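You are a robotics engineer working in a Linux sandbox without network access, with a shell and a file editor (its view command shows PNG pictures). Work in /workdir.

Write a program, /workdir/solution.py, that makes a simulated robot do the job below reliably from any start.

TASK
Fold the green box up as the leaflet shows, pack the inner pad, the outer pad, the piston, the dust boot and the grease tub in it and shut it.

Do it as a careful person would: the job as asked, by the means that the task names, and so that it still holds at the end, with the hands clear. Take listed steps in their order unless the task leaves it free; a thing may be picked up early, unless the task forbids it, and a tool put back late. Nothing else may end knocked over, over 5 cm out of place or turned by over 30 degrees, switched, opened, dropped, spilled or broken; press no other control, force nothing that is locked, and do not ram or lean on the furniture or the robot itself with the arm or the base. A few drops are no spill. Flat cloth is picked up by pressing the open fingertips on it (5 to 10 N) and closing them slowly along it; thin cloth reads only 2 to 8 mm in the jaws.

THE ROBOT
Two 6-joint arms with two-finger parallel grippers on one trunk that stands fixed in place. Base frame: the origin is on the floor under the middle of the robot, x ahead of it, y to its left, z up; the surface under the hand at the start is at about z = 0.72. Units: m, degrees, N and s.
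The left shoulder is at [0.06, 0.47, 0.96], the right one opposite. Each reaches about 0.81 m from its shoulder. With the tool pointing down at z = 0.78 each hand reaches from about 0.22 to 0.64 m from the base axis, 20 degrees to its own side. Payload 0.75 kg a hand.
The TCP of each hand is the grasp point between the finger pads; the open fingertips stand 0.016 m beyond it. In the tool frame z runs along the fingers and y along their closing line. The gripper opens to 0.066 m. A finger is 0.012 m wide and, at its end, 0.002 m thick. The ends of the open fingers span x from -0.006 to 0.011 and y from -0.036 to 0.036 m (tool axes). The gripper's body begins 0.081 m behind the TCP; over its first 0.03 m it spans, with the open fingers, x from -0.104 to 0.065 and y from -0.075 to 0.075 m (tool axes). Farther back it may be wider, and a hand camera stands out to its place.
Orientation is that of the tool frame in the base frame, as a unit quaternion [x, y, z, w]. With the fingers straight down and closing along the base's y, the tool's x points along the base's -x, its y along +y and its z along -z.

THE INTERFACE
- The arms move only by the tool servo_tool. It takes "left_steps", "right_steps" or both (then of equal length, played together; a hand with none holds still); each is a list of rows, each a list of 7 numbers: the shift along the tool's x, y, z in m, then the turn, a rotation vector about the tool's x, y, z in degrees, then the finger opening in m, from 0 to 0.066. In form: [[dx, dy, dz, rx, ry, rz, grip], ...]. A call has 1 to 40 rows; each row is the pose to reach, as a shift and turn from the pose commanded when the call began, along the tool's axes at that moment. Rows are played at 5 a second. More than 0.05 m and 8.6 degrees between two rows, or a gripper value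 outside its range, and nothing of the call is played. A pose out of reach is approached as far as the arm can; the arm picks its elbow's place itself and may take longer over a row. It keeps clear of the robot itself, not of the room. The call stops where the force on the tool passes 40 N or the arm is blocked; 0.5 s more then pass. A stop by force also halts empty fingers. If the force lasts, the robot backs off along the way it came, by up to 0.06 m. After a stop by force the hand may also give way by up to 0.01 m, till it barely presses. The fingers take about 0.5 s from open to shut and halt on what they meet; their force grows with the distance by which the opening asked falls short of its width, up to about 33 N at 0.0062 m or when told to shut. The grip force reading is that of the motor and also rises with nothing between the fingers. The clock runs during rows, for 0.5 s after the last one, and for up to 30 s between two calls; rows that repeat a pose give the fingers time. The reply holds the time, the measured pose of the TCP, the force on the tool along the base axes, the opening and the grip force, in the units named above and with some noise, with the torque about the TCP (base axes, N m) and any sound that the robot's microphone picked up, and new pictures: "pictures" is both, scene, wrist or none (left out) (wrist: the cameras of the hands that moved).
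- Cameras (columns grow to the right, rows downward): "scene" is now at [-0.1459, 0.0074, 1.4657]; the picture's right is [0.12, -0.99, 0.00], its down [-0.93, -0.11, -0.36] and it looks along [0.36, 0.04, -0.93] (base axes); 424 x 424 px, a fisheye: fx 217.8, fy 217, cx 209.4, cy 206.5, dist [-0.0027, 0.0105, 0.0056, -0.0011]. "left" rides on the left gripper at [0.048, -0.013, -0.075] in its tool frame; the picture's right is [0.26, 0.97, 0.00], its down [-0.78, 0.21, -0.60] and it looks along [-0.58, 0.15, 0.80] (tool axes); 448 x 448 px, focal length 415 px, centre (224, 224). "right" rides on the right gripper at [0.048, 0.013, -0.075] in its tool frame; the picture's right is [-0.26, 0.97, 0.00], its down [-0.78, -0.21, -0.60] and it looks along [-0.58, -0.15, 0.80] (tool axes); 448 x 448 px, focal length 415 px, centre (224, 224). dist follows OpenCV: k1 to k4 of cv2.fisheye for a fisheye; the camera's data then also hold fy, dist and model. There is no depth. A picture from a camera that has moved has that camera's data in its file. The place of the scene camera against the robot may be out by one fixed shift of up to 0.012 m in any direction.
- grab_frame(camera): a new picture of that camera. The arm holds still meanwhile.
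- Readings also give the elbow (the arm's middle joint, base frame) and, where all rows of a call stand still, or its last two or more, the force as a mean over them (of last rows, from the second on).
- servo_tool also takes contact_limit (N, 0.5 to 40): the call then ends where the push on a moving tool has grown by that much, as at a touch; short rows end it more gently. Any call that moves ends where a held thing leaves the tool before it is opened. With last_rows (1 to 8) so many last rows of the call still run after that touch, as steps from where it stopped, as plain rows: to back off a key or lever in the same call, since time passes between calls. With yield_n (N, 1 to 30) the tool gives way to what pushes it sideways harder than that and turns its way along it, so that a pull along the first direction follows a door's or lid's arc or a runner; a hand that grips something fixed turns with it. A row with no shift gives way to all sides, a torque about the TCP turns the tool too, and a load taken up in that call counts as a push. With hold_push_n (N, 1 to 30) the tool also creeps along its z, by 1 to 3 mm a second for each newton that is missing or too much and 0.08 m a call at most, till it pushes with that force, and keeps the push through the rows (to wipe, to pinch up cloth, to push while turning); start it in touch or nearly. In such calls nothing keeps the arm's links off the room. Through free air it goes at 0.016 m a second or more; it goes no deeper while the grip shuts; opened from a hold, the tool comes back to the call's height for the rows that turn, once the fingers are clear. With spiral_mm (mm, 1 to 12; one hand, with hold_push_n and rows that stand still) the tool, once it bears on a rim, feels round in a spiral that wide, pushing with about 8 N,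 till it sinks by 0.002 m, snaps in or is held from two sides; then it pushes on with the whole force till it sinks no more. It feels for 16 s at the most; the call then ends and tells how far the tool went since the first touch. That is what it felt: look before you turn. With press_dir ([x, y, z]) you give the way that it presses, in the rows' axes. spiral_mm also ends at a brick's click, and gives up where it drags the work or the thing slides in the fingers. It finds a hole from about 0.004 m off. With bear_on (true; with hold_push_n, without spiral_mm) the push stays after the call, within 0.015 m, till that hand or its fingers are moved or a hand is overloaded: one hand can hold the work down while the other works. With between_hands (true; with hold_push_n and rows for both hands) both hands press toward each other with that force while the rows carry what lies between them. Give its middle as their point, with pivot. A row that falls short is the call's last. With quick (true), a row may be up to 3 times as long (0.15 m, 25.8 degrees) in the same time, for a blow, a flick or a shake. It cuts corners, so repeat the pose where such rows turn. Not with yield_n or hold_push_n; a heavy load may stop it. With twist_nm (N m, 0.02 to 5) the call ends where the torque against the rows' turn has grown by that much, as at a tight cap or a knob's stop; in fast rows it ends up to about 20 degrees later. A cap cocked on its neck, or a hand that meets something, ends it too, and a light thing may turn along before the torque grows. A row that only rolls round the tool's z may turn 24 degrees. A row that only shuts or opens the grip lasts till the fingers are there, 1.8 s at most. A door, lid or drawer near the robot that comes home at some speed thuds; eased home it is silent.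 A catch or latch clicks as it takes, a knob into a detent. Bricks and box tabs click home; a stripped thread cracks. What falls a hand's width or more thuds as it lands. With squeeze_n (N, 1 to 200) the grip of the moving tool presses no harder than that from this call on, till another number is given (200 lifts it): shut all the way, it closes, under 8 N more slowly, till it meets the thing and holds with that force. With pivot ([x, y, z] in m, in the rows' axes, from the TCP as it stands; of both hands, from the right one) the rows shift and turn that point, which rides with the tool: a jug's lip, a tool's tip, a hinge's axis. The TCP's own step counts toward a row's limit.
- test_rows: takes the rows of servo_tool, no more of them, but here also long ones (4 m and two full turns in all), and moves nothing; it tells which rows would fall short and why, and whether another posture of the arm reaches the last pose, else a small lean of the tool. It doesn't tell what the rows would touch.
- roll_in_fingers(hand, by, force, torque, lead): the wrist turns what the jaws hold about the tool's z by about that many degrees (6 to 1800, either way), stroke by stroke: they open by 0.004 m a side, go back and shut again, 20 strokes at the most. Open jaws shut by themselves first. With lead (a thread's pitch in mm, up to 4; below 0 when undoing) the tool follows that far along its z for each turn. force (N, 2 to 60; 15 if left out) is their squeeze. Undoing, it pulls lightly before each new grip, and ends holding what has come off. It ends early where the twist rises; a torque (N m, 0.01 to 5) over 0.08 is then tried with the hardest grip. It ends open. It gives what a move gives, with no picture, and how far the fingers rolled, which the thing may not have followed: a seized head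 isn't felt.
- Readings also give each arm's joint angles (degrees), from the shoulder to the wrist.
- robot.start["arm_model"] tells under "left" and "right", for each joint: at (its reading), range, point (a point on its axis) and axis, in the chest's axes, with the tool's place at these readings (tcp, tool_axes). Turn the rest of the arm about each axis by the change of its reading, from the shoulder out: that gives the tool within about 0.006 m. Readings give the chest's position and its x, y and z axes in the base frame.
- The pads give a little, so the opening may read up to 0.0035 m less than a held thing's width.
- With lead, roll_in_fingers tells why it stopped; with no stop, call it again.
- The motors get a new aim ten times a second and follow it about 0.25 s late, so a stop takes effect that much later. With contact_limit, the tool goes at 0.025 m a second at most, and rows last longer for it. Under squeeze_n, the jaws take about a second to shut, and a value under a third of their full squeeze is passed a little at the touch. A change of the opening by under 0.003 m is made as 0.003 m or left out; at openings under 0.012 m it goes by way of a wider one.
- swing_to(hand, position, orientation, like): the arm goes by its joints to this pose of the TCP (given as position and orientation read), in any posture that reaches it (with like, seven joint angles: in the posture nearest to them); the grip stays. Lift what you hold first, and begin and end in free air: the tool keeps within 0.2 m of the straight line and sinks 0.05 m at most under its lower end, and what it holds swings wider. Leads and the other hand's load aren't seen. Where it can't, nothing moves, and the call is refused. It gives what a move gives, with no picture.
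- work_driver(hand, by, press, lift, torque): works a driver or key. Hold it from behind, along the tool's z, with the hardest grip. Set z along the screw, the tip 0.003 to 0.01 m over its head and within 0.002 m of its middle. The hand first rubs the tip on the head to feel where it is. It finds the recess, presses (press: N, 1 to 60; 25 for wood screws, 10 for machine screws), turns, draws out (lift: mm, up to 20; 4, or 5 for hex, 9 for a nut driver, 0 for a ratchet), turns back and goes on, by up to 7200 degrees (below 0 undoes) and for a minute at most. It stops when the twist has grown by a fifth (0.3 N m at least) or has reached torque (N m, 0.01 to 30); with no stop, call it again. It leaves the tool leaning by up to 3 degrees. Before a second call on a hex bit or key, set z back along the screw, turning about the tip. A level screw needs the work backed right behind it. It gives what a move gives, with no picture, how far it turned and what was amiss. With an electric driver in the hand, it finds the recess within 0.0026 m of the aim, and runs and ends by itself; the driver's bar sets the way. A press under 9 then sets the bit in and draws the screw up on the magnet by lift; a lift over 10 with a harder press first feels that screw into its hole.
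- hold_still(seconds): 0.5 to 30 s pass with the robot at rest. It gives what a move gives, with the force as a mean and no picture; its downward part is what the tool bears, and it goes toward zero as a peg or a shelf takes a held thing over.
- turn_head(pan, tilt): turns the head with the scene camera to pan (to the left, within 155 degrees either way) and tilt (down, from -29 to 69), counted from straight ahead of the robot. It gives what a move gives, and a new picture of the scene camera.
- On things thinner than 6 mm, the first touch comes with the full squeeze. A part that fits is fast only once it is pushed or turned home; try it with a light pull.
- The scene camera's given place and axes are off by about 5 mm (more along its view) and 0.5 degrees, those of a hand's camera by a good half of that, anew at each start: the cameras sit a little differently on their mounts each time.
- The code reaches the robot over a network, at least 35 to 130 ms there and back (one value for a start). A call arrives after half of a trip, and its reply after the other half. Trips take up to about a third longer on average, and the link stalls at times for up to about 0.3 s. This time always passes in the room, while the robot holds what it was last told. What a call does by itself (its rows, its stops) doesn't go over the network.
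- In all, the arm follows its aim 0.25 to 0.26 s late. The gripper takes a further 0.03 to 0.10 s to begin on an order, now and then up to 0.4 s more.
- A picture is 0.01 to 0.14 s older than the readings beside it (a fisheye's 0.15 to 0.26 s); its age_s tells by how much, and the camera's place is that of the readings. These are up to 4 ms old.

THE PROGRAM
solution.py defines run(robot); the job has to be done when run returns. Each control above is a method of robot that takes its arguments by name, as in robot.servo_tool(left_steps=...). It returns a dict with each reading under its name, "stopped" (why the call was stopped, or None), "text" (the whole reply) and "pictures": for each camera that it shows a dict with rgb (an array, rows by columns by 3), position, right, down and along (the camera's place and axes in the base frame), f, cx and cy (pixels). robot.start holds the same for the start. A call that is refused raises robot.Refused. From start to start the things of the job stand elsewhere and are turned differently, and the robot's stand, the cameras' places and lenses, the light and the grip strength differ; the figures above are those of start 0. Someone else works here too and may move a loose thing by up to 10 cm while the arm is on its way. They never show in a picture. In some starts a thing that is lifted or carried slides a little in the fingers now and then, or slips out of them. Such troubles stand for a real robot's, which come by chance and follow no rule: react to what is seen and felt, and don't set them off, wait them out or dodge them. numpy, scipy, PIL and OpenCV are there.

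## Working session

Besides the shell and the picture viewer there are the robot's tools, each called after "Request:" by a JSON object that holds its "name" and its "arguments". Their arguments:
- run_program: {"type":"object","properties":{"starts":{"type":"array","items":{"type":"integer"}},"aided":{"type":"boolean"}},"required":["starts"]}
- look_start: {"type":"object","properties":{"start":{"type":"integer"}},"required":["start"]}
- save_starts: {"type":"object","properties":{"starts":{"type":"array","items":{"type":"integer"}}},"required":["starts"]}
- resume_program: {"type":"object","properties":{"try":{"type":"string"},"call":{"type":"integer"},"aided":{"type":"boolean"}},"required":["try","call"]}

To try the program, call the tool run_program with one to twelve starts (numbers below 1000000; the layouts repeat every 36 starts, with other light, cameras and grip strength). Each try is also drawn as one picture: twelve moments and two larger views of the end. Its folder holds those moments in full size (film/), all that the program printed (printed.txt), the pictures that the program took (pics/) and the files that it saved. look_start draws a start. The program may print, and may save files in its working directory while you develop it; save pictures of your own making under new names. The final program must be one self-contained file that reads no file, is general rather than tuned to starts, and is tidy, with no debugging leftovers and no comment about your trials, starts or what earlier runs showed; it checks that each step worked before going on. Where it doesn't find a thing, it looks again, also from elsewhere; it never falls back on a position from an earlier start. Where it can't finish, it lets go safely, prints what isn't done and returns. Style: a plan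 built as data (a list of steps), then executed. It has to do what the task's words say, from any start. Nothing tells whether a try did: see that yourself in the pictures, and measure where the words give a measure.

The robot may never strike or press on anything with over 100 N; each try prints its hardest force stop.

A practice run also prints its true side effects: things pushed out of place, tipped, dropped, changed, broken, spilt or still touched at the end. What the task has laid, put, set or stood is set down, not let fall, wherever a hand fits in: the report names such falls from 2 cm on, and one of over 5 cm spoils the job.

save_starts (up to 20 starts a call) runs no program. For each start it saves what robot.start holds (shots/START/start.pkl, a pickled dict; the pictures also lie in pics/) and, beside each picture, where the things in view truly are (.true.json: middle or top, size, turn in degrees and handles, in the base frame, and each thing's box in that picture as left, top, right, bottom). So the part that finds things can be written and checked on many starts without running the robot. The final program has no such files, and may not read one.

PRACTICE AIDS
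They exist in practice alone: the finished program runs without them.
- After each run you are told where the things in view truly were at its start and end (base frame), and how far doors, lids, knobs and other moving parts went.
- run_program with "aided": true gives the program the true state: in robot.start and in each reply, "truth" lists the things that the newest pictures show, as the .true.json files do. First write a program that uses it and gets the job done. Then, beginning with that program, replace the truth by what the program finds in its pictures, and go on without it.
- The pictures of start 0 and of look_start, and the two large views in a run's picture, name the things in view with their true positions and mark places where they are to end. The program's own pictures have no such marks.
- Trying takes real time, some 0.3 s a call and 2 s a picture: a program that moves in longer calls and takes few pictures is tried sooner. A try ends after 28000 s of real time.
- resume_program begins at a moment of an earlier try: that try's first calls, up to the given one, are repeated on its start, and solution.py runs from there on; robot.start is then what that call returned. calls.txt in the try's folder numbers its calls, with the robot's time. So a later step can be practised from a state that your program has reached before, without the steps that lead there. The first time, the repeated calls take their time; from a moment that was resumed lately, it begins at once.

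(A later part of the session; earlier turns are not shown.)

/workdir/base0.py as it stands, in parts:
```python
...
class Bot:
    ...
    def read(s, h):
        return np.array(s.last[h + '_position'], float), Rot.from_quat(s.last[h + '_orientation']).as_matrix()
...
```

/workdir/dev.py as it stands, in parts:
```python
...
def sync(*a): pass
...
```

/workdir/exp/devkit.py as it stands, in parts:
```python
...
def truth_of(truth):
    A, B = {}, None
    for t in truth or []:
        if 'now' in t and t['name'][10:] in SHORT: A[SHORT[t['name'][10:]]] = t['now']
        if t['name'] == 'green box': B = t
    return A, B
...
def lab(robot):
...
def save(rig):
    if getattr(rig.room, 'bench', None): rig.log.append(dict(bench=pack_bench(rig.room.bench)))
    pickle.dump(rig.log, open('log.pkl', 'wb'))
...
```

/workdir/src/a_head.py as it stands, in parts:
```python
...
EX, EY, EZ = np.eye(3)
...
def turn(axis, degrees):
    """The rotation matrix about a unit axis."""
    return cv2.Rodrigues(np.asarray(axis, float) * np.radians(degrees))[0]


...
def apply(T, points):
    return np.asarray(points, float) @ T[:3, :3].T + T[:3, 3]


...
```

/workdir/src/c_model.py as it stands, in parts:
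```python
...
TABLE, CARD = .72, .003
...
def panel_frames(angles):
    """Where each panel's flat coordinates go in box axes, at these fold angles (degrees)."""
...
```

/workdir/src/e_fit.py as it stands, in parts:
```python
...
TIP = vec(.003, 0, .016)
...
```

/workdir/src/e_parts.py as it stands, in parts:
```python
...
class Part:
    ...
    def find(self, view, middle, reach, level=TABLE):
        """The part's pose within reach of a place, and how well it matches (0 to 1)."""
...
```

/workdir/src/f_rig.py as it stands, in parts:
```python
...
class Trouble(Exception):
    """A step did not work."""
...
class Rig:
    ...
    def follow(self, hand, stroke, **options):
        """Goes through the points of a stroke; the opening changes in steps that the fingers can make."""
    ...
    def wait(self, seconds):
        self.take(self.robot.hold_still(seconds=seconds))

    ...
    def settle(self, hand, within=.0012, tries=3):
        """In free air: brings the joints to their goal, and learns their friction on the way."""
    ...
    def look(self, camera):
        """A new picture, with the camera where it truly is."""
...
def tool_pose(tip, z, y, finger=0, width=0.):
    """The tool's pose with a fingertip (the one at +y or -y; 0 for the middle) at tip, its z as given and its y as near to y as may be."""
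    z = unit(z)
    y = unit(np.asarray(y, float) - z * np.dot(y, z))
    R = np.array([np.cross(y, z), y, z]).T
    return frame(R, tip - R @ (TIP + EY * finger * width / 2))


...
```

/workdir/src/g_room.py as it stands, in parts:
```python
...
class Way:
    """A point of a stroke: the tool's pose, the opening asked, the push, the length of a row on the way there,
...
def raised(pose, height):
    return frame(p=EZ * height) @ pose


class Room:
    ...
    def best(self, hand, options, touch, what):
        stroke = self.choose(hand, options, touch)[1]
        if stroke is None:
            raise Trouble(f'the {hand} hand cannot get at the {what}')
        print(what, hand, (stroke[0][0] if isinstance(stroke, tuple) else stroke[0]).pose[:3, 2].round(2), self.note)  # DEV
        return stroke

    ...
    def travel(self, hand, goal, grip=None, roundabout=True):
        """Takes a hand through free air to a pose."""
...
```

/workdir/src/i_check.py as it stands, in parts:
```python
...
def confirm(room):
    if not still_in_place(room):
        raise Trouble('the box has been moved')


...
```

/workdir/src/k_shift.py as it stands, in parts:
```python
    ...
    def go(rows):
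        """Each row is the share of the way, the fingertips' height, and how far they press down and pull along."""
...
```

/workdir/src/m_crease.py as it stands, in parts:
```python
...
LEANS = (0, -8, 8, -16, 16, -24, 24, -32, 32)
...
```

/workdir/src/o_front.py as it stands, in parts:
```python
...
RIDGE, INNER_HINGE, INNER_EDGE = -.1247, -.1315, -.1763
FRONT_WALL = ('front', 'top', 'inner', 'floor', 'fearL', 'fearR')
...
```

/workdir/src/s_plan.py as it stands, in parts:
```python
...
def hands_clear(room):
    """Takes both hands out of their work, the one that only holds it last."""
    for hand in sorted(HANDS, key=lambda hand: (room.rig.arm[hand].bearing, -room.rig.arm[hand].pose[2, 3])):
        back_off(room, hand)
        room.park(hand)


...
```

```bash
cd /workdir && for f in runs/0[67]*/out.txt; do python3 - $f <<'E'
import sys,re
t=open(sys.argv[1]).read()
k=t.find('heard=click')
if k>0:
    k=t.rfind('\n',0,k)
    v=[(l.split()[0],l.split()[1],m.group(1)) for l in t[k:].split('\n') for m in [re.search(r'\| .*?\btop (\d+\.\d)',l)] if m and ' fit ' not in l]
    if any(float(x[2])>83 for x in v): print(sys.argv[1][5:-8],' '.join('%s:%s:%s'%x for x in v)[:260])
E
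done; grep -n "def say" -A14 exp/devkit.py | cut -c1-220; sed -n 60,94p src/o_front.py | cut -c1-200
```

```text
070_start17 378:rub:80.3 723:hook_stroke:80.8 757:hook_stroke:81.3 780:hook_stroke:81.8 810:hook_stroke:82.4 849:hook_stroke:83.0 896:hook_stroke:83.5
075_start103 428:rub:79.6 485:work:79.1 826:hook_stroke:85.8 838:swing_stroke:86.3
19:def say(rig, tag, hand=None, box=None):
20-    A, B = truth_of(rig.reply.get('truth'))
21-    s = f'{rig.robot.n} {tag:10s}'
22-    if hand:
23-        a = rig.arm[hand]; tip = apply(inv(box) @ a.pose, TIP) * 1000; aim = apply(inv(box) @ a.aim, TIP) * 1000
24-        s += ' tip %.0f %.0f %.1f miss %.1f %.1f %.1f' % (*tip, *(tip - aim)) + ' F %.0f %.0f %.0f' % tuple(box[:3, :3].T @ a.force) + ' w %.1f g %.0f' % (a.width * 1000, rig.reply[hand + '_grasp_force'])
25-    s += " | " + " ".join(f"{k} {v:.1f}" for k, v in sorted(A.items()) if abs(v - SHOWN.get(k, 0)) > .45); SHOWN.update({k: v for k, v in A.items() if abs(v - SHOWN.get(k, 0)) > .45})
26-    if B: s += ' | %.0f %.0f %.0f y%.0f t%.0f' % (*np.array(B['centre']) * 1000, B['yaw'], B['tilt'])
27-    for k in rig.reply:
28-        if 'sound' in k or 'hear' in k or k != 'text' and 'click' in str(rig.reply[k])[:200]: s += f' {k}={rig.reply[k]}'
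29-    print(s)
30-def dump_state(rig):
31-    room = getattr(rig, 'room', None)
32-    if room is None: return None
33-    return pickle.dumps({k: v for k, v in vars(room).items() if k not in ('rig', 'bench', 'views', 'note', 'work_area')})

def backed(tip, tilt, front):
    """The opening at which the outer finger touches the front wall, with the inner fingertip at a point."""
    _, closing, up = turn(EX, tilt).T
    wall = front_frames(front, 0, 0)['front']
    corner = apply(wall, (tip[0], RIDGE, 0)) - tip
    by_tip = -np.dot(corner, wall[:3, 2]) / np.dot(closing, wall[:3, 2])
    return max(by_tip, -np.dot(corner, closing) - .1 * np.dot(corner, up)) if np.dot(corner, up) > 0 else by_tip


def pinch_way(room, along, lean, side):
    """The fingers squeeze the inner wall to the front wall; the inner one is a ramp that helps the tabs over the floor."""
    tip = vec(along, -.066, .004)
    width = backed(tip, -12, 90)
    return Way(front_jaws(room, tip, -12, lean, side, 1, width), 0., room.box[:3, :3] @ (0, 2, -3), .005, width, 5)


def seat_ways(room, along, lean, side):
    """The fingers rub the pinched double wall down: first from where they pinched it, then from higher up."""
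    def at(tilt, height, push):
        return Way(front_jaws(room, vec(along, -.0733, height), tilt, lean, side, 0, 0), 0., -EZ * push, .005, .009, 4)

    return [at(-8, .008, 8), at(-4, .008, 16), at(-5, .008, 24), at(-3, .01, 0), at(4, .026, 0), at(4, .024, 12), at(-5, .02, 24)]


def front_options(stroke_of, room):
    return [(abs(lean) / 20 + abs(along) * 10, stroke_of(room, along, lean, side)) for along in (0, -.02, .02) for lean in LEANS[:7] for side in (1, -1)]


def rub_options(room, goal=50.):
    crease = room.box @ frame(p=(0, -.0034, 0)) @ crease_axes('top', 0)
    return [(abs(lean) / 8, rub_stroke(crease, .0482, crease_size('inner')[1], lean, side, goal)) for lean in LEANS[:5] for side in (1, -1)]


def roll_options(room):
```

```bash
cd /workdir && grep -h "^== 13" runs/074_start39/out.txt runs/075_start95/out.txt && python3 - <<'E'
import sys; sys.path.insert(0,'/workdir')
from dev import *
F=panel_frames(dict(front=89.5,top=80.,inner=100.))
for y in (-.1247,-.1315):
    for z in (0,CARD): print(y,z,apply(F['top'],(0,y,z))*1000)
print(RIDGE,LEANS,CARD)
E
cp -r src old/src_082; python3 - <<'E'
f='/workdir/src/o_front.py'; s=open(f).read()
s=s.rstrip('\n')+'''


def ridge_stroke(point, z, y, push):
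    down = tool_pose(point, z, y)
    return [Way(raised(down, .05), 0.), Way(raised(down, .008), 0.), Way(down, 0., step=.004), Way(down, 0., -EZ * push / 2), Way(down, 0., -EZ * push, wait=8)]


def press_ridge(room, push=22.):
    """Presses the ridge of the double wall down with the breadth of the fingertips, so that its tabs sit as deep as they go."""
    rig, ridge = room.rig, room.box @ panel_frames(room.angles)['top']
    point = apply(ridge, (0, -.1295, 0))
    options = [(abs(lean) / 20, ridge_stroke(point, turn(room.box[:3, 1], lean) @ -EZ, side * room.box[:3, 0], push)) for lean in LEANS[:7] for side in (1, -1)]
    stroke = room.best('right', options, FRONT_WALL, 'front wall')
    room.travel('right', stroke[0].pose, 0.)
    confirm(room)
    rig.follow('right', stroke[1:2])
    rig.settle('right')
    rig.follow('right', stroke[2:])
    sync(rig, room, 'ridge', 'right')  # DEV
    sunk = point[2] - apply(rig.arm['right'].pose, TIP)[2]
    rig.follow('right', stroke[2::-1])
    if sunk > .009:
        raise Trouble('the fingertips have missed the ridge')


'''
open(f,'w').write(s)
E
cat > exp/ridge1.py <<'E'
def run(robot):
    import contextlib, traceback
    with open('out.txt', 'w', buffering=1) as out, contextlib.redirect_stdout(out):
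        rig, room = lab(robot)
        def show(tag):
            rig.look('right'); A = truth_of(rig.reply.get('truth'))[0]; rig.wait(3); B = truth_of(rig.reply.get('truth'))[0]
            print('RESULT', tag, {k: round(v, 1) for k, v in (A | B).items()})
        try:
            show('before')
            for push in (15., 22., 28.):
                try: press_ridge(room, push)
                except Trouble as e: print(e)
                show(push)
            rig.wait(30); show('later'); hands_clear(room)
        except Exception as e:
            traceback.print_exc(file=out)
        save(rig)
E
grep -n "def confirm" -A10 src/i_check.py | cut -c1-170; grep -n "def still_in_place" -A22 src/i_check.py | cut -c1-170
```

```text
== 13 fold the left lid wing up | call 356 t 744
== 13 fold the left lid wing up | call 385 t 967
-0.1247 0 [  0.    -77.194  51.173]
-0.1247 0.003 [  0.    -76.647  48.223]
-0.1315 0 [  0.    -70.508  52.412]
-0.1315 0.003 [  0.    -69.961  49.462]
-0.1247 (0, -8, 8, -16, 16, -24, 24, -32, 32) 0.003
44:def confirm(room):
45-    if not still_in_place(room):
46-        raise Trouble('the box has been moved')
47-
48-
49-def viewpoints(room, hand, target, loose, worked):
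50-    """Poses of a hand that looks at a point of the box, each with a cost that grows with the doubt its picture would leave."""
51-    arm, options, prior = room.rig.arm[hand], [], prior_of(loose)
52-    view = View(LENS, np.eye(4))
53-    fingers = finger_mask(view, arm.mount, WIDE)
54-    for slant, bearings in ((0, [0]), (20, range(0, 360, 60)), (38, range(15, 360, 45))):
31:def still_in_place(room):
32-    """Looks by the head for the box round its known place. If it has gone elsewhere, that becomes its known place."""
33-    view = hide_robot(room, room.rig.look('scene'), 'scene')
34-    pose, match = find_box(view, room.angles, room.box, .14, 45)
35-    here, there = (Fit(view, guess, room.angles, but=room.unsure, box_spread=(.01, 4.)) for guess in (room.box, pose))
36-    best = there if match > .2 and there.count > 1.2 * here.count else here
37-    print('head', round(match, 2), here.count, there.count, '%.2f' % best.share, round(gap_between(best.pose, room.box) * 1000))  # DEV
38-    if best.count > 30 and gap_between(best.pose, room.box) > .027:
39-        room.box = best.pose
40-        return False
41-    return True
42-
43-
44-def confirm(room):
45-    if not still_in_place(room):
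46-        raise Trouble('the box has been moved')
47-
48-
49-def viewpoints(room, hand, target, loose, worked):
50-    """Poses of a hand that looks at a point of the box, each with a cost that grows with the doubt its picture would leave."""
51-    arm, options, prior = room.rig.arm[hand], [], prior_of(loose)
52-    view = View(LENS, np.eye(4))
53-    fingers = finger_mask(view, arm.mount, WIDE)
```

```bash
cd /workdir && cmp solution.py old/solution_082.py && echo SAME; wc -l solution.py; ls; ls -t tries 2>/dev/null | head; cat build.sh; cat exp/ridge1.py; tail -60 src/o_front.py
```

```text
SAME
2718 solution.py
__pycache__
base0.py
build.sh
bundle.py
cal4.pkl
calfit.py
dev.py
dry.sh
ed.py
errfit.py
exp
final.py
geo.py
mon.sh
old
pics
rect.py
runs
shots
solution.py
src
start0
sumry.sh
tab.py
tipfit.py
tools_d1.py
top.py
v
#!/bin/bash
# build.sh exp/X.py [RUN:START:CALL|last ...]
cd /workdir; cat src/[a-y]_*.py exp/devkit.py > solution.py; X=$1; shift
if [ -n "$1" ]; then python3 - "$@" >> solution.py <<'P'
import sys,glob,zlib,base64,pickle
out=[]
for spec in sys.argv[1:]:
    run,start,call=spec.split(':')
    f=glob.glob(f'/workdir/runs/{int(run):03d}_start{start}')[0]; A=pickle.load(open(f+'/log.pkl','rb'))
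    e=[e for e in A if 'reply' in e and (call=='last' or e['n']<=int(call))][-1]
    n=[int(l.split()[0]) for l in open(f+'/calls.txt') if l.split()[0].isdigit() and abs(float(l.split()[1])-e['reply']['time'])<.06 and 'grab' not in l][-1]
    b=pickle.dumps(dict(n=n,time=e['reply']['time'],arms=e['arms'],scene_error=e['scene_error'],clicks=e.get('clicks',0),state=pickle.loads(e['state']),bench=A[-1]['bench']))
    out.append(base64.b64encode(zlib.compress(b)).decode()); print('try',f.split('/')[-1],'call',n,file=sys.stderr)
print('RESUME =',repr(out))
P
else echo 'RESUME = None' >> solution.py; fi
cat $X >> solution.py; python3 -m py_compile solution.py
def run(robot):
    import contextlib, traceback
    with open('out.txt', 'w', buffering=1) as out, contextlib.redirect_stdout(out):
        rig, room = lab(robot)
        def show(tag):
            rig.look('right'); A = truth_of(rig.reply.get('truth'))[0]; rig.wait(3); B = truth_of(rig.reply.get('truth'))[0]
            print('RESULT', tag, {k: round(v, 1) for k, v in (A | B).items()})
        try:
            show('before')
            for push in (15., 22., 28.):
                try: press_ridge(room, push)
                except Trouble as e: print(e)
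                show(push)
            rig.wait(30); show('later'); hands_clear(room)
        except Exception as e:
            traceback.print_exc(file=out)
        save(rig)
    room.expect(front=89., top=80., inner=100.)


def seat_again(room):
    ways = room.best('right', front_options(seat_ways, room), FRONT_WALL, 'inner wall')[4:]
    room.travel('right', raised(ways[0].pose, .06), .03)
    room.rig.follow('right', [Way(ways[0].pose, .03)])
    room.rig.settle('right')
    seat_tabs(room, ways[:1] + ways)


def fold_front(room):
    """The left hand holds the floor, and the right one takes the front wall on from where it stands."""
    hold(room, *front_hold(room))
    goal, scooped, rolled = 50., False, False
    for _ in range(9):
        inspect(room, 'right', ('front',))
        front, top, inner = (room.angles[name] for name in FRONT)
        if front > 78 and room.rig.clicks >= 2:
            room.angles.update(front=89.5, top=80., inner=100.)
            return let_go(room, 'left')
        if front > 78:
            seat_again(room)
        elif rolled:
            raise Trouble('the inner wall has sprung back')
        elif front > 22:
            roll_over(room)
            rolled = True
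        elif under_edge(0, (front, top, inner), 0, 0)[2] > .005 and not scooped:
            raise_front(room)
            scooped = True
        else:
            lift_front(room, goal)
            goal, scooped = goal + 5, False
    raise Trouble('the tabs have not clicked')


def ridge_stroke(point, z, y, push):
    down = tool_pose(point, z, y)
    return [Way(raised(down, .05), 0.), Way(raised(down, .008), 0.), Way(down, 0., step=.004), Way(down, 0., -EZ * push / 2), Way(down, 0., -EZ * push, wait=8)]


def press_ridge(room, push=22.):
    """Presses the ridge of the double wall down with the breadth of the fingertips, so that its tabs sit as deep as they go."""
    rig, ridge = room.rig, room.box @ panel_frames(room.angles)['top']
    point = apply(ridge, (0, -.1295, 0))
    options = [(abs(lean) / 20, ridge_stroke(point, turn(room.box[:3, 1], lean) @ -EZ, side * room.box[:3, 0], push)) for lean in LEANS[:7] for side in (1, -1)]
    stroke = room.best('right', options, FRONT_WALL, 'front wall')
    room.travel('right', stroke[0].pose, 0.)
    confirm(room)
    rig.follow('right', stroke[1:2])
    rig.settle('right')
    rig.follow('right', stroke[2:])
    sync(rig, room, 'ridge', 'right')  # DEV
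    sunk = point[2] - apply(rig.arm['right'].pose, TIP)[2]
    rig.follow('right', stroke[2::-1])
    if sunk > .009:
        raise Trouble('the fingertips have missed the ridge')
```

```bash
cd /workdir && ./build.sh exp/ridge1.py 74:39:356
```

```text
try 074_start39 call 356
```

Request:
{"name": "resume_program", "arguments": {"try": "074_start39", "call": 356, "aided": true}}

```text
start 39: the program ran to its end; ended at 748 s after 2 calls; force stops 0; side effects: none; picture: runs/083_start39/film.png
truly, at the start (base frame, m): green box middle [0.456, 0.103, 0.721], turned -3.0 degrees; inner pad middle [0.348, -0.158, 0.728], turned -23.0 degrees; green box inside top [0.456, 0.105, 0.723], turned -3.0 degrees; outer pad middle [0.474, -0.199, 0.728], turned -87.0 degrees; piston middle [0.343, -0.243, 0.733], turned -123.0 degrees; dust boot middle [0.55, -0.165, 0.728], turned -4.0 degrees; grease tub middle [0.634, -0.186, 0.732], turned -150.0 degrees; coolant outlet middle [0.283, -0.373, 0.749], turned -90.0 degrees; green box left side middle [0.331, 0.11, 0.721], turned to 0.0 degrees (shut 90.0, open 0.0); green box inner wall middle [0.448, -0.052, 0.721], turned to -0.0 degrees (shut 90.0, open 0.0); green box left front ear middle [0.325, 0.008, 0.721], turned to -0.0 degrees (shut 90.0, open 0.0); green box wall top middle [0.449, -0.025, 0.721], turned to -0.0 degrees (shut 90.0, open 0.0); green box left back ear middle [0.336, 0.21, 0.721], turned to 0.0 degrees (shut 90.0, open 0.0); green box front wall middle [0.451, 0.003, 0.721], turned to -0.0 degrees (shut 90.0, open 0.0); green box back wall middle [0.462, 0.204, 0.721], turned to -0.0 degrees (shut 90.0, open 0.0); green box left lid wing middle [0.352, 0.308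, 0.721], turned to 0.0 degrees (shut 90.0, open 0.0)
truly, at the end (base frame, m): green box middle [0.322, 0.059, 0.721], turned 0.0 degrees; inner pad middle [0.258, -0.27, 0.728], turned 59.0 degrees; green box inside top [0.322, 0.061, 0.723], turned 0.0 degrees; outer pad middle [0.5, -0.243, 0.728], turned 179.0 degrees; piston middle [0.343, -0.243, 0.733], turned -123.0 degrees; dust boot middle [0.55, -0.165, 0.728], turned -4.0 degrees; grease tub middle [0.634, -0.186, 0.732], turned -150.0 degrees; new thermostat middle [0.368, -0.543, 0.745], turned -90.0 degrees; coolant outlet middle [0.283, -0.373, 0.749], turned -90.0 degrees; green box lid flap middle [0.323, 0.346, 0.722], turned to 0.3 degrees (shut 90.0, open 0.0); rusty thermostat middle [0.498, -0.543, 0.745], turned -90.0 degrees; scrap tray middle [0.378, -0.693, 0.735], turned -90.0 degrees; green box lid middle [0.323, 0.255, 0.722], turned to -0.3 degrees (shut 90.0, open 0.0); green box right lid wing middle [0.438, 0.258, 0.722], turned to 0.2 degrees (shut 90.0, open 0.0); green box left lid wing middle [0.208, 0.259, 0.722], turned to 0.2 degrees (shut 90.0, open 0.0)
truly, parts that move: green box left side turns from 90 (shut) to 0 (open) degrees: 0 at the start, 0 to 158.4 on the way, 91.4 at the end; green box inner wall turns from 90 (shut) to 0 (open) degrees: -0 at the start, -0.4 to 110.4 on the way, 99.9 at the end; green box left front ear turns from 90 (shut) to 0 (open) degrees: -0 at the start, -70.7 to 172 on the way, 89.6 at the end; green box wall top turns from 90 (shut) to 0 (open) degrees: -0 at the start, -0.2 to 97.9 on the way, 79.1 at the end; green box left back ear turns from 90 (shut) to 0 (open) degrees: 0 at the start, -70.7 to 170.8 on the way, 85.8 at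 the end; green box front wall turns from 90 (shut) to 0 (open) degrees: -0 at the start, -0 to 90.7 on the way, 89.5 at the end; green box back wall turns from 90 (shut) to 0 (open) degrees: -0 at the start, -0 to 0.3 on the way, 0.2 at the end; green box left lid wing turns from 90 (shut) to 0 (open) degrees: 0 at the start, 0 to 0.2 on the way, 0.2 at the end
```

```bash
cd /workdir; ls runs/083_start39; cat runs/083_start39/out.txt | head -50; cat runs/083_start39/printed.txt | tail -20; tail -5 runs/083_start39/calls.txt; sed -n 1,200p exp/devkit.py | grep -n "def lab" -A32
```

```text
calls.txt
film
film.png
log.pkl
out.txt
pics
printed.txt
solution.py
RESULT before {'flap': 0.3, 'lid': -0.3, 'wingR': 0.2, 'wingL': 0.2}
Traceback (most recent call last):
  File "solution.py", line 2850, in run
    try: press_ridge(room, push)
         ~~~~~~~~~~~^^^^^^^^^^^^
  File "solution.py", line 2094, in press_ridge
    options = [(abs(lean) / 20, ridge_stroke(point, turn(room.box[:3, 1], lean) @ -EZ, side * room.box[:3, 0], push)) for lean in LEANS[:7] for side in (1, -1)]
                                ~~~~~~~~~~~~^^^^^^^^^^^^^^^^^^^^^^^^^^^^^^^^^^^^^^^^^^^^^^^^^^^^^^^^^^^^^^^^^^^^^^^^
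  File "solution.py", line 2190, in ridge_stroke
    return [at((0, -.03, .06)), at((0, 0, .008)), at((0, 0, 0), step=.004), at((0, 0, 0), (0, 0, -17)), at((0, 0, 0), (0, 5, -18))]
            ~~^^^^^^^^^^^^^^^^
  File "solution.py", line 2186, in at
    way = lid_finger(room, vec(along, -.0735, .052) + shift, -45, lean, side, -EZ, 0, step)
                           ~~~^^^^^^^^^^^^^^^^^^^^^
  File "solution.py", line 21, in vec
    return np.array(v, float)
           ~~~~~~~~^^^^^^^^^^
ValueError: setting an array element with a sequence. The requested array has an inhomogeneous shape after 1 dimensions. The detected shape was (3,) + inhomogeneous part.
354 739.4 s servo_tool
355 743.0 s servo_tool
356 744.1 s hold_still
357 744.4 s grab_frame
358 748.0 s hold_still
42:def lab(robot):
43-    if RESUME is None:
44-        rig = Rig(Counted(robot)); return rig, Room(rig)
45-    ds = [pickle.loads(zlib.decompress(base64.b64decode(r))) for r in RESUME]
46-    d = min(ds, key=lambda d: abs(d['time'] - robot.start['time']) + 100 * sum(np.abs(d['arms'][h]['read'][:3, 3] - robot.start[h + '_position']).sum() for h in HANDS))
47-    rig = Rig(Counted(robot, d['n'])); room = Room(rig)
48-    for h, a in rig.arm.items(): vars(a).update(d['arms'][h])
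49-    rig.scene_error = d['scene_error']; rig.clicks = d['clicks']; vars(room).update(d['state']); room.bench = unpack_bench(d['bench'])
50-    return rig, room
51-def save(rig):
52-    if getattr(rig.room, 'bench', None): rig.log.append(dict(bench=pack_bench(rig.room.bench)))
53-    pickle.dump(rig.log, open('log.pkl', 'wb'))
54-def sync(rig, room, tag='', hand=None): say(rig, tag, hand, room.box)
55-def truth_pose(truth, angles):
56-    A, B = truth_of(truth); F = panel_frames({**angles, **A}); a, b = [], []
57-    for t in truth or []:
58-        n = 'floor' if t['name'] == 'green box' else SHORT.get(t['name'][10:]) if 'now' in t else None
59-        if n and n[:4] != 'wing':
60-            o = PANELS[n][3]; a.append(apply(F[n], (*(o.min(0) + o.max(0)) / 2, CARD / 2))[:2]); b.append(t['centre'][:2])
61-    if len(a) < 3: return None
62-    a, b = np.array(a), np.array(b); u, v = a - a.mean(0), b - b.mean(0)
63-    R = turn(EZ, np.degrees(np.arctan2((u[:, 0] * v[:, 1] - u[:, 1] * v[:, 0]).sum(), (u * v).sum())))
64-    return frame(R, (*(b.mean(0) - R[:2, :2] @ a.mean(0)), TABLE))
65-def note_fit(room, fit, shown):
66-    truth = room.rig.log[-1].get('truth'); A = truth_of(truth)[0]
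67-    d = inv(room.box) @ fit.pose; T = truth_pose(truth, fit.angles); e = None if T is None else inv(T) @ fit.pose
68-    print(room.rig.robot.n, ' fit %d %.2f' % (fit.count, fit.share), 'moved %.0f %.0f %.1f' % (*d[:2, 3] * 1000, yaw_of(d)), '' if e is None else 'err %.0f %.0f %.1f' % (*e[:2, 3] * 1000, yaw_of(e)),
69-          ' '.join('%s %.0f(%.0f)%s' % (n, fit.angles[n], A.get(n, -99), '' if n in shown else '?') for n in FOLDS if n in room.unsure), '|',
70-          ' '.join('%s %.0f(%.0f)' % (n, a, A[n]) for n, a in fit.angles.items() if n in A and n not in room.unsure and abs(a - A[n]) > 3.5))
```

```bash
cd /workdir && sed -i 's/ridge_stroke/tab_stroke/g; s/def press_ridge/def press_tabs/' src/o_front.py && sed -i 's/press_ridge/press_tabs/' exp/ridge1.py && grep -n "def tab_stroke\|def press_tabs\|def ridge_stroke\|def press_ridge" src/*.py && diff -rq src old/src_082; grep -n "^PLAN" -A32 src/*.py | cut -c1-200; ./build.sh exp/ridge1.py 74:39:356
```

```text
src/o_front.py:198:def tab_stroke(point, z, y, push):
src/o_front.py:203:def press_tabs(room, push=22.):
src/p_lid.py:76:def ridge_stroke(room, along, lean, side):
Files src/o_front.py and old/src_082/o_front.py differ
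src/s_plan.py:25:PLAN = [
src/s_plan.py-26-    Step('find the blank', None, get_bearings),
src/s_plan.py-27-    Step('find the parts', None, survey),
src/s_plan.py-28-    Step('find room for the work', None, choose_stages),
src/s_plan.py-29-    Step('clear the parts out of the way', None, set_aside),
src/s_plan.py-30-    crease_step('right side', 'side', 'sideR', [(-.04, -.055), (-.02, -.055)], (-.05, -.03), 158, 9, 86),
src/s_plan.py-31-    crease_step('left side', 'ears', 'sideL', [(.02, -.05), (.04, -.055)], (.05, .03), 158, 9, 86),
src/s_plan.py-32-    ear_step('left back ear', 'ears', 'bearL'),
src/s_plan.py-33-    ear_step('left front ear', 'ears', 'fearL'),
src/s_plan.py-34-    upright_step('left side', 'ears', 'sideL'),
src/s_plan.py-35-    ear_step('right back ear', 'front', 'bearR'),
src/s_plan.py-36-    ear_step('right front ear', 'front', 'fearR'),
src/s_plan.py-37-    upright_step('right side', 'front', 'sideR'),
src/s_plan.py-38-    Step('fold the front wall up and roll the inner wall over', 'front', fold_front, holding=front_hold,
src/s_plan.py-39-         makes={'front': 89.5, 'top': 80., 'inner': 100.}, needs={'fearL': 55, 'sideL': 85.5, 'fearR': 55, 'sideR': 85.5}),
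src/s_plan.py-40-    crease_step('left lid wing', 'wings', 'wingL', [(.04, .18), (0, .18)], (.03, .015), 154, 9, 84),
src/s_plan.py-41-    crease_step('right lid wing', 'wings', 'wingR', [(-.04, .185), (0, .185)], (-.03, -.015), 154, 9, 84),
src/s_plan.py-42-    crease_step('lid flap', 'wings', 'flap', [(-.06, .185), (-.03, .185)], (.06, .03), 125, 0, 50),
src/s_plan.py-43-    *(Step(f'pack the {name}', 'lid', pack, name, SLOT_OF[name], within=.035) for name in PARTS),
src/s_plan.py-44-    Step('shut the lid', 'lid', shut_lid, within=.035, holding=lid_hold),
src/s_plan.py-45-]
src/s_plan.py-46-ATTEMPTS = 6
src/s_plan.py-47-
src/s_plan.py-48-
src/s_plan.py-49-def hands_clear(room):
src/s_plan.py-50-    """Takes both hands out of their work, the one that only holds it last."""
src/s_plan.py-51-    for hand in sorted(HANDS, key=lambda hand: (room.rig.arm[hand].bearing, -room.rig.arm[hand].pose[2, 3])):
src/s_plan.py-52-        back_off(room, hand)
src/s_plan.py-53-        room.park(hand)
src/s_plan.py-54-
src/s_plan.py-55-
src/s_plan.py-56-def take_stock(room, number):
src/s_plan.py-57-    """After a trouble in a step: clears the hands, measures the box anew, and gives the number of the step to go on with."""
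try 074_start39 call 356
```

Request:
{"name": "resume_program", "arguments": {"try": "074_start39", "call": 356, "aided": true}}

```text
start 39: the program ran to its end; ended at 824 s after 30 calls; force stops 0; side effects: none; picture: runs/084_start39/film.png
truly, at the start (base frame, m): green box middle [0.456, 0.103, 0.721], turned -3.0 degrees; inner pad middle [0.348, -0.158, 0.728], turned -23.0 degrees; green box inside top [0.456, 0.105, 0.723], turned -3.0 degrees; outer pad middle [0.474, -0.199, 0.728], turned -87.0 degrees; piston middle [0.343, -0.243, 0.733], turned -123.0 degrees; dust boot middle [0.55, -0.165, 0.728], turned -4.0 degrees; grease tub middle [0.634, -0.186, 0.732], turned -150.0 degrees; coolant outlet middle [0.283, -0.373, 0.749], turned -90.0 degrees; green box left side middle [0.331, 0.11, 0.721], turned to 0.0 degrees (shut 90.0, open 0.0); green box inner wall middle [0.448, -0.052, 0.721], turned to -0.0 degrees (shut 90.0, open 0.0); green box left front ear middle [0.325, 0.008, 0.721], turned to -0.0 degrees (shut 90.0, open 0.0); green box wall top middle [0.449, -0.025, 0.721], turned to -0.0 degrees (shut 90.0, open 0.0); green box left back ear middle [0.336, 0.21, 0.721], turned to 0.0 degrees (shut 90.0, open 0.0); green box front wall middle [0.451, 0.003, 0.721], turned to -0.0 degrees (shut 90.0, open 0.0); green box back wall middle [0.462, 0.204, 0.721], turned to -0.0 degrees (shut 90.0, open 0.0); green box left lid wing middle [0.352, 0.308, 0.721], turned to 0.0 degrees (shut 90.0, open 0.0)
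truly, at the end (base frame, m): green box middle [0.322, 0.059, 0.722], turned 0.0 degrees; inner pad middle [0.258, -0.27, 0.728], turned 59.0 degrees; green box inside top [0.322, 0.061, 0.723], turned 0.0 degrees; outer pad middle [0.5, -0.243, 0.728], turned 179.0 degrees; piston middle [0.343, -0.243, 0.733], turned -123.0 degrees; dust boot middle [0.55, -0.165, 0.728], turned -4.0 degrees; grease tub middle [0.634, -0.186, 0.732], turned -150.0 degrees; new thermostat middle [0.368, -0.543, 0.745], turned -90.0 degrees; coolant outlet middle [0.283, -0.373, 0.749], turned -90.0 degrees; green box lid flap middle [0.323, 0.346, 0.722], turned to 0.3 degrees (shut 90.0, open 0.0); rusty thermostat middle [0.498, -0.543, 0.745], turned -90.0 degrees; scrap tray middle [0.378, -0.693, 0.735], turned -90.0 degrees; green box lid middle [0.323, 0.255, 0.722], turned to -0.0 degrees (shut 90.0, open 0.0); green box right lid wing middle [0.438, 0.258, 0.722], turned to 0.2 degrees (shut 90.0, open 0.0)
truly, parts that move: green box left side turns from 90 (shut) to 0 (open) degrees: 0 at the start, 0 to 91.4 on the way, 91.4 at the end; green box inner wall turns from 90 (shut) to 0 (open) degrees: -0 at the start, -0 to -0 on the way, -0 at the end; green box left front ear turns from 90 (shut) to 0 (open) degrees: -0 at the start, -0 to -0 on the way, -0 at the end; green box wall top turns from 90 (shut) to 0 (open) degrees: -0 at the start, -0 to 89.8 on the way, 89.7 at the end; green box left back ear turns from 90 (shut) to 0 (open) degrees: 0 at the start, 0 to 85.8 on the way, 85.8 at the end; green box front wall turns from 90 (shut) to 0 (open) degrees: -0 at the start, -0 to 90.5 on the way, 89.4 at the end; green box back wall turns from 90 (shut) to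 0 (open) degrees: -0 at the start, -0 to 0.2 on the way, 0 at the end; green box left lid wing turns from 90 (shut) to 0 (open) degrees: 0 at the start, 0 to 0.2 on the way, 0.2 at the end
```

```bash
cd /workdir && cp old/solution_082.py solution.py; cat runs/084_start39/out.txt | cut -c1-260 | head -50
```

```text
RESULT before {'flap': 0.3, 'lid': -0.3, 'wingR': 0.2}
front wall right [ 0.  0. -1.] cost 0.02 slack 22 gap 73 q [ 60.  44.  65.  -0.  74. -33.]
head 0.79 172 173 0.95 11
364 ridge      tip -0 -74 49.7 miss -0.3 -1.4 -2.4 F 6 11 18 w 0.0 g 23 | sideL 91.4 sideR 90.0 top 89.3 | 322 59 721 y0 t0
RESULT 15.0 {'top': 89.4, 'sideR': 90.0, 'sideL': 91.4, 'back': 0.2, 'lid': -0.2, 'wingR': 0.2, 'flap': 0.3, 'front': 89.4, 'bearL': 85.8, 'wingL': 0.2}
front wall right [ 0.  0. -1.] cost 0.00 slack 22 gap 73 q [ 60.  44.  65.  -0.  74. -33.]
head 0.79 169 171 0.92 10
372 ridge      tip -0 -73 49.5 miss -0.4 -0.4 -2.5 F 7 11 25 w 0.0 g 22 | bearL 85.8 front 90.5 | 322 59 721 y0 t0
RESULT 22.0 {'top': 89.6, 'front': 89.4, 'sideR': 89.9, 'sideL': 91.4, 'bearL': 85.8, 'back': 0.1, 'lid': -0.1, 'wingR': 0.2, 'wingL': 0.2, 'flap': 0.3}
front wall right [ 0.  0. -1.] cost 0.00 slack 22 gap 73 q [ 60.  44.  65.  -0.  74. -33.]
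head 0.79 173 174 0.97 10
379 ridge      tip -0 -73 49.6 miss -0.5 -1.0 -2.5 F -3 -4 28 w 0.0 g 22 | top 89.8 | 322 59 721 y0 t0
RESULT 28.0 {'top': 89.7, 'front': 89.4, 'sideL': 91.4, 'sideR': 89.9, 'bearL': 85.8, 'back': 0.0, 'lid': -0.0, 'wingR': 0.2, 'wingL': 0.2, 'flap': 0.3}
RESULT later {'top': 89.7, 'front': 89.4, 'sideR': 89.9, 'sideL': 91.4, 'bearL': 85.8, 'back': 0.0, 'lid': -0.0, 'wingR': 0.2, 'wingL': 0.2, 'flap': 0.3}
```

```bash
cd /workdir; sed -n 1,24p src/s_plan.py | cut -c1-200; sed -n 49,140p src/s_plan.py | cut -c1-200; grep -n "80\.\|100\." src/*.py | cut -c1-200; grep -n "def confirm" -A14 src/*.py | cut -c1-200; grep -n "def let_go" -A10 src/*.py | cut -c1-200; grep -n "def expect" -A8 src/*.py | cut -c1-200; cat final.py; stat -c '%y %n' runs/082_start2026/solution.py runs/082_start20*/film.png old/solution_082.py
```

```text
# ---------------------------------------------------------------- the plan

class Step:
    """What is to be done, at which stage, and by which action; how near the box must be to that stage and how it is held there;
    the folds that the step makes, and those that it needs."""

    def __init__(self, what, stage, action, *arguments, within=.012, holding=None, makes=None, needs=None):
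        self.what, self.stage, self.action, self.arguments = what, stage, action, arguments
        self.within, self.holding, self.makes, self.needs = within, holding, makes or {}, needs or {}


def crease_step(what, stage, name, spots, alongs, goal, linger, least):
    return Step(f'fold the {what} up', stage, crease, name, spots, alongs, goal, linger, least, holding=crease_hold, makes={name: least + 4.})


def ear_step(what, stage, name):
    return Step(f'fold the {what} in', stage, fold_ear, name, holding=ear_hold, makes={name: 90., PANELS[name][0]: 85.})


def upright_step(what, stage, name):
    return Step(f'stand the {what} upright', stage, set_upright, name, holding=upright_hold, makes={name: 90.})


SLOT_OF = {'inner pad': (-.043, -.022), 'outer pad': (-.04, .036), 'piston': (.069, .008), 'dust boot': (.033, -.026), 'grease tub': (.03, .038)}
def hands_clear(room):
    """Takes both hands out of their work, the one that only holds it last."""
    for hand in sorted(HANDS, key=lambda hand: (room.rig.arm[hand].bearing, -room.rig.arm[hand].pose[2, 3])):
        back_off(room, hand)
        room.park(hand)


def take_stock(room, number):
    """After a trouble in a step: clears the hands, measures the box anew, and gives the number of the step to go on with."""
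    step = PLAN[number]
    hands_clear(room)
    if step.stage is None:
        return number
    still_in_place(room)
    room.unsure |= set(step.needs)
    inspect(room, 'left')
    undone = [name for name, least in step.needs.items() if name not in room.unsure and room.angles[name] < least]
    room.unsure -= set(step.needs)
    return min((max(k for k in range(number) if name in PLAN[k].makes) for name in undone), default=number)


def carry_out(room, number=0):
    """Goes through the plan. Gives the number of the step that could not be done, or the plan's length."""
    failures, troubled = [0] * len(PLAN), False
    while number < len(PLAN) and failures[number] < ATTEMPTS:
        try:
            if troubled:
                number = take_stock(room, number)
            step = PLAN[number]
            room.step = number; print(f'== {number} {step.what} | call {room.rig.robot.n} t {room.rig.reply["time"]:.0f}')  # DEV
            if step.stage:
                slide(room, step.stage, step.within / (2 if failures[number] > 1 else 1))
            step.action(room, *step.arguments)
            number, troubled = number + 1, False
            room.step = number; room.rig.wait(.5)  # DEV
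        except (Trouble, room.rig.robot.Refused) as trouble:
            print(f'{PLAN[number].what}: {trouble}')
            failures[number] += 1
            troubled = True
    return number


src/e_fit.py:4:          'right': frame(Rotation.from_rotvec([-25.65, -33.36, 100.75], degrees=True).as_matrix(), (.048, .013, -.0745))}
src/o_front.py:130:    room.expect(front=89., top=80., inner=100.)
src/o_front.py:161:    room.expect(front=89., top=80., inner=100.)
src/o_front.py:180:            room.angles.update(front=89.5, top=80., inner=100.)
src/s_plan.py:39:         makes={'front': 89.5, 'top': 80., 'inner': 100.}, needs={'fearL': 55, 'sideL': 85.5, 'fearR': 55, 'sideR': 85.5}),
src/i_check.py:44:def confirm(room):
src/i_check.py-45-    if not still_in_place(room):
src/i_check.py-46-        raise Trouble('the box has been moved')
src/i_check.py-47-
src/i_check.py-48-
src/i_check.py-49-def viewpoints(room, hand, target, loose, worked):
src/i_check.py-50-    """Poses of a hand that looks at a point of the box, each with a cost that grows with the doubt its picture would leave."""
src/i_check.py-51-    arm, options, prior = room.rig.arm[hand], [], prior_of(loose)
src/i_check.py-52-    view = View(LENS, np.eye(4))
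src/i_check.py-53-    fingers = finger_mask(view, arm.mount, WIDE)
src/i_check.py-54-    for slant, bearings in ((0, [0]), (20, range(0, 360, 60)), (38, range(15, 360, 45))):
src/i_check.py-55-        for eye in (target + turn(EZ, bearing) @ turn(EY, slant) @ EZ * far for bearing in bearings for far in (.19, .26)):
src/i_check.py-56-            ways = [(arm.joints(pose), pose) for pose in camera_poses(hand, eye, target, 20)]
src/i_check.py-57-            ways = [(np.abs(q - arm.goal).max() / 150 + max(0, 1 - slack(q) / 14), pose) for q, pose in ways if slack(q) > 5 and q[4] > 12]
src/i_check.py-58-            for cost, pose in sorted(ways, key=lambda way: way[0])[:4:3]:
src/k_shift.py:124:def let_go(room, hand):
src/k_shift.py-125-    """Ends a hold."""
src/k_shift.py-126-    arm = room.rig.arm[hand]
src/k_shift.py-127-    room.park(OTHER[hand])
src/k_shift.py-128-    room.rig.follow(hand, [Way(arm.aim, arm.grip), Way(raised(arm.aim, .01), arm.grip, step=.006), Way(raised(arm.aim, .07), arm.grip)])
src/k_shift.py-129-    room.park(hand)
src/k_shift.py-130-
src/k_shift.py-131-
src/k_shift.py-132-def back_off(room, hand):
src/k_shift.py-133-    """Takes a hand that is still low up out of its work."""
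src/k_shift.py-134-    arm = room.rig.arm[hand]
src/g_room.py:55:    def expect(self, **angles):
src/g_room.py-56-        """Notes where folds should be after some work; they are unsure until a picture has shown them."""
src/g_room.py-57-        self.angles.update(angles)
src/g_room.py-58-        self.unsure |= set(angles) - {name for first in angles for name in CHAIN.get(first, ())[1:]}
src/g_room.py-59-
src/g_room.py-60-    def panels(self, but=(), above=0.):
src/g_room.py-61-        frames = panel_frames(self.angles)
src/g_room.py-62-        return [block(self.box @ frames[name], (*outline.min(0), 0), (*outline.max(0), CARD))
src/g_room.py-63-                for name, (_, _, _, outline) in PANELS.items()
"""Builds the final solution.py from src."""
import glob, re, ast, builtins
HEAD = '''"""Folds the green box up from its flat blank, packs the five parts in it and shuts it.

The robot finds the blank and calibrates both arms on it, finds the parts and maps the bench. Then it works through PLAN:
one hand holds the card down while the other folds it, and every fold and every part is checked in a new picture.
"""
'''
text = ''
for f in sorted(glob.glob('src/[a-z]_*.py')):
    body = ''.join(l for l in open(f) if '# DEV' not in l).strip('\n')
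    text += body + '\n\n\n'
text = HEAD + re.sub(r'\n{4,}', '\n\n\n', text).rstrip('\n') + '\n'
open('solution.py', 'w').write(text)
tree = ast.parse(text)
used = [n.id for n in ast.walk(tree) if isinstance(n, ast.Name) and isinstance(n.ctx, ast.Load)] + [n.attr for n in ast.walk(tree) if isinstance(n, ast.Attribute) and isinstance(n.ctx, ast.Load)]
defined = {n.name for n in ast.walk(tree) if isinstance(n, (ast.FunctionDef, ast.ClassDef))} | {n.id for n in ast.walk(tree) if isinstance(n, ast.Name) and isinstance(n.ctx, ast.Store)}
attrs = {n.attr for n in ast.walk(tree) if isinstance(n, ast.Attribute) and isinstance(n.ctx, ast.Store)}
args = {n.arg for n in ast.walk(tree) if isinstance(n, ast.arg)} | {a.asname or a.name for n in ast.walk(tree) if isinstance(n, (ast.Import, ast.ImportFrom)) for a in n.names} | {n.name for n in ast.walk(tree) if isinstance(n, ast.ExceptHandler)}
print('unused', sorted((defined | attrs | args) - set(used) - {'_', 'run', '__init__', None}))
print('undefined', sorted({n.id for n in ast.walk(tree) if isinstance(n, ast.Name)} - defined - args - set(dir(builtins))))
for fn in ast.walk(tree):
    if isinstance(fn, ast.FunctionDef):
        loads = {n.id for n in ast.walk(fn) if isinstance(n, ast.Name) and isinstance(n.ctx, ast.Load)}
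        stores = {n.id for n in ast.walk(fn) if isinstance(n, ast.Name) and isinstance(n.ctx, ast.Store)} | {a.arg for a in fn.args.args}
        if stores - loads - {'_', 'self'}: print(' in', fn.name, sorted(stores - loads - {'_', 'self'}))
print(len(text.split('\n')), 'lines; longest', max(map(len, text.split('\n'))))
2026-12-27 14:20:52.371272655 +0000 runs/082_start2026/solution.py
1970-01-01 00:00:00.000000000 +0000 runs/082_start2026/film.png
1970-01-01 00:00:00.000000000 +0000 runs/082_start2029/film.png
1970-01-01 00:00:00.000000000 +0000 runs/082_start2030/film.png
1970-01-01 00:00:00.000000000 +0000 runs/082_start2031/film.png
1970-01-01 00:00:00.000000000 +0000 runs/082_start2033/film.png
1970-01-01 00:00:00.000000000 +0000 runs/082_start2036/film.png
1970-01-01 00:00:00.000000000 +0000 runs/082_start2042/film.png
1970-01-01 00:00:00.000000000 +0000 runs/082_start2043/film.png
1970-01-01 00:00:00.000000000 +0000 runs/082_start2045/film.png
1970-01-01 00:00:00.000000000 +0000 runs/082_start2050/film.png
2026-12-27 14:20:23.364130244 +0000 old/solution_082.py
```

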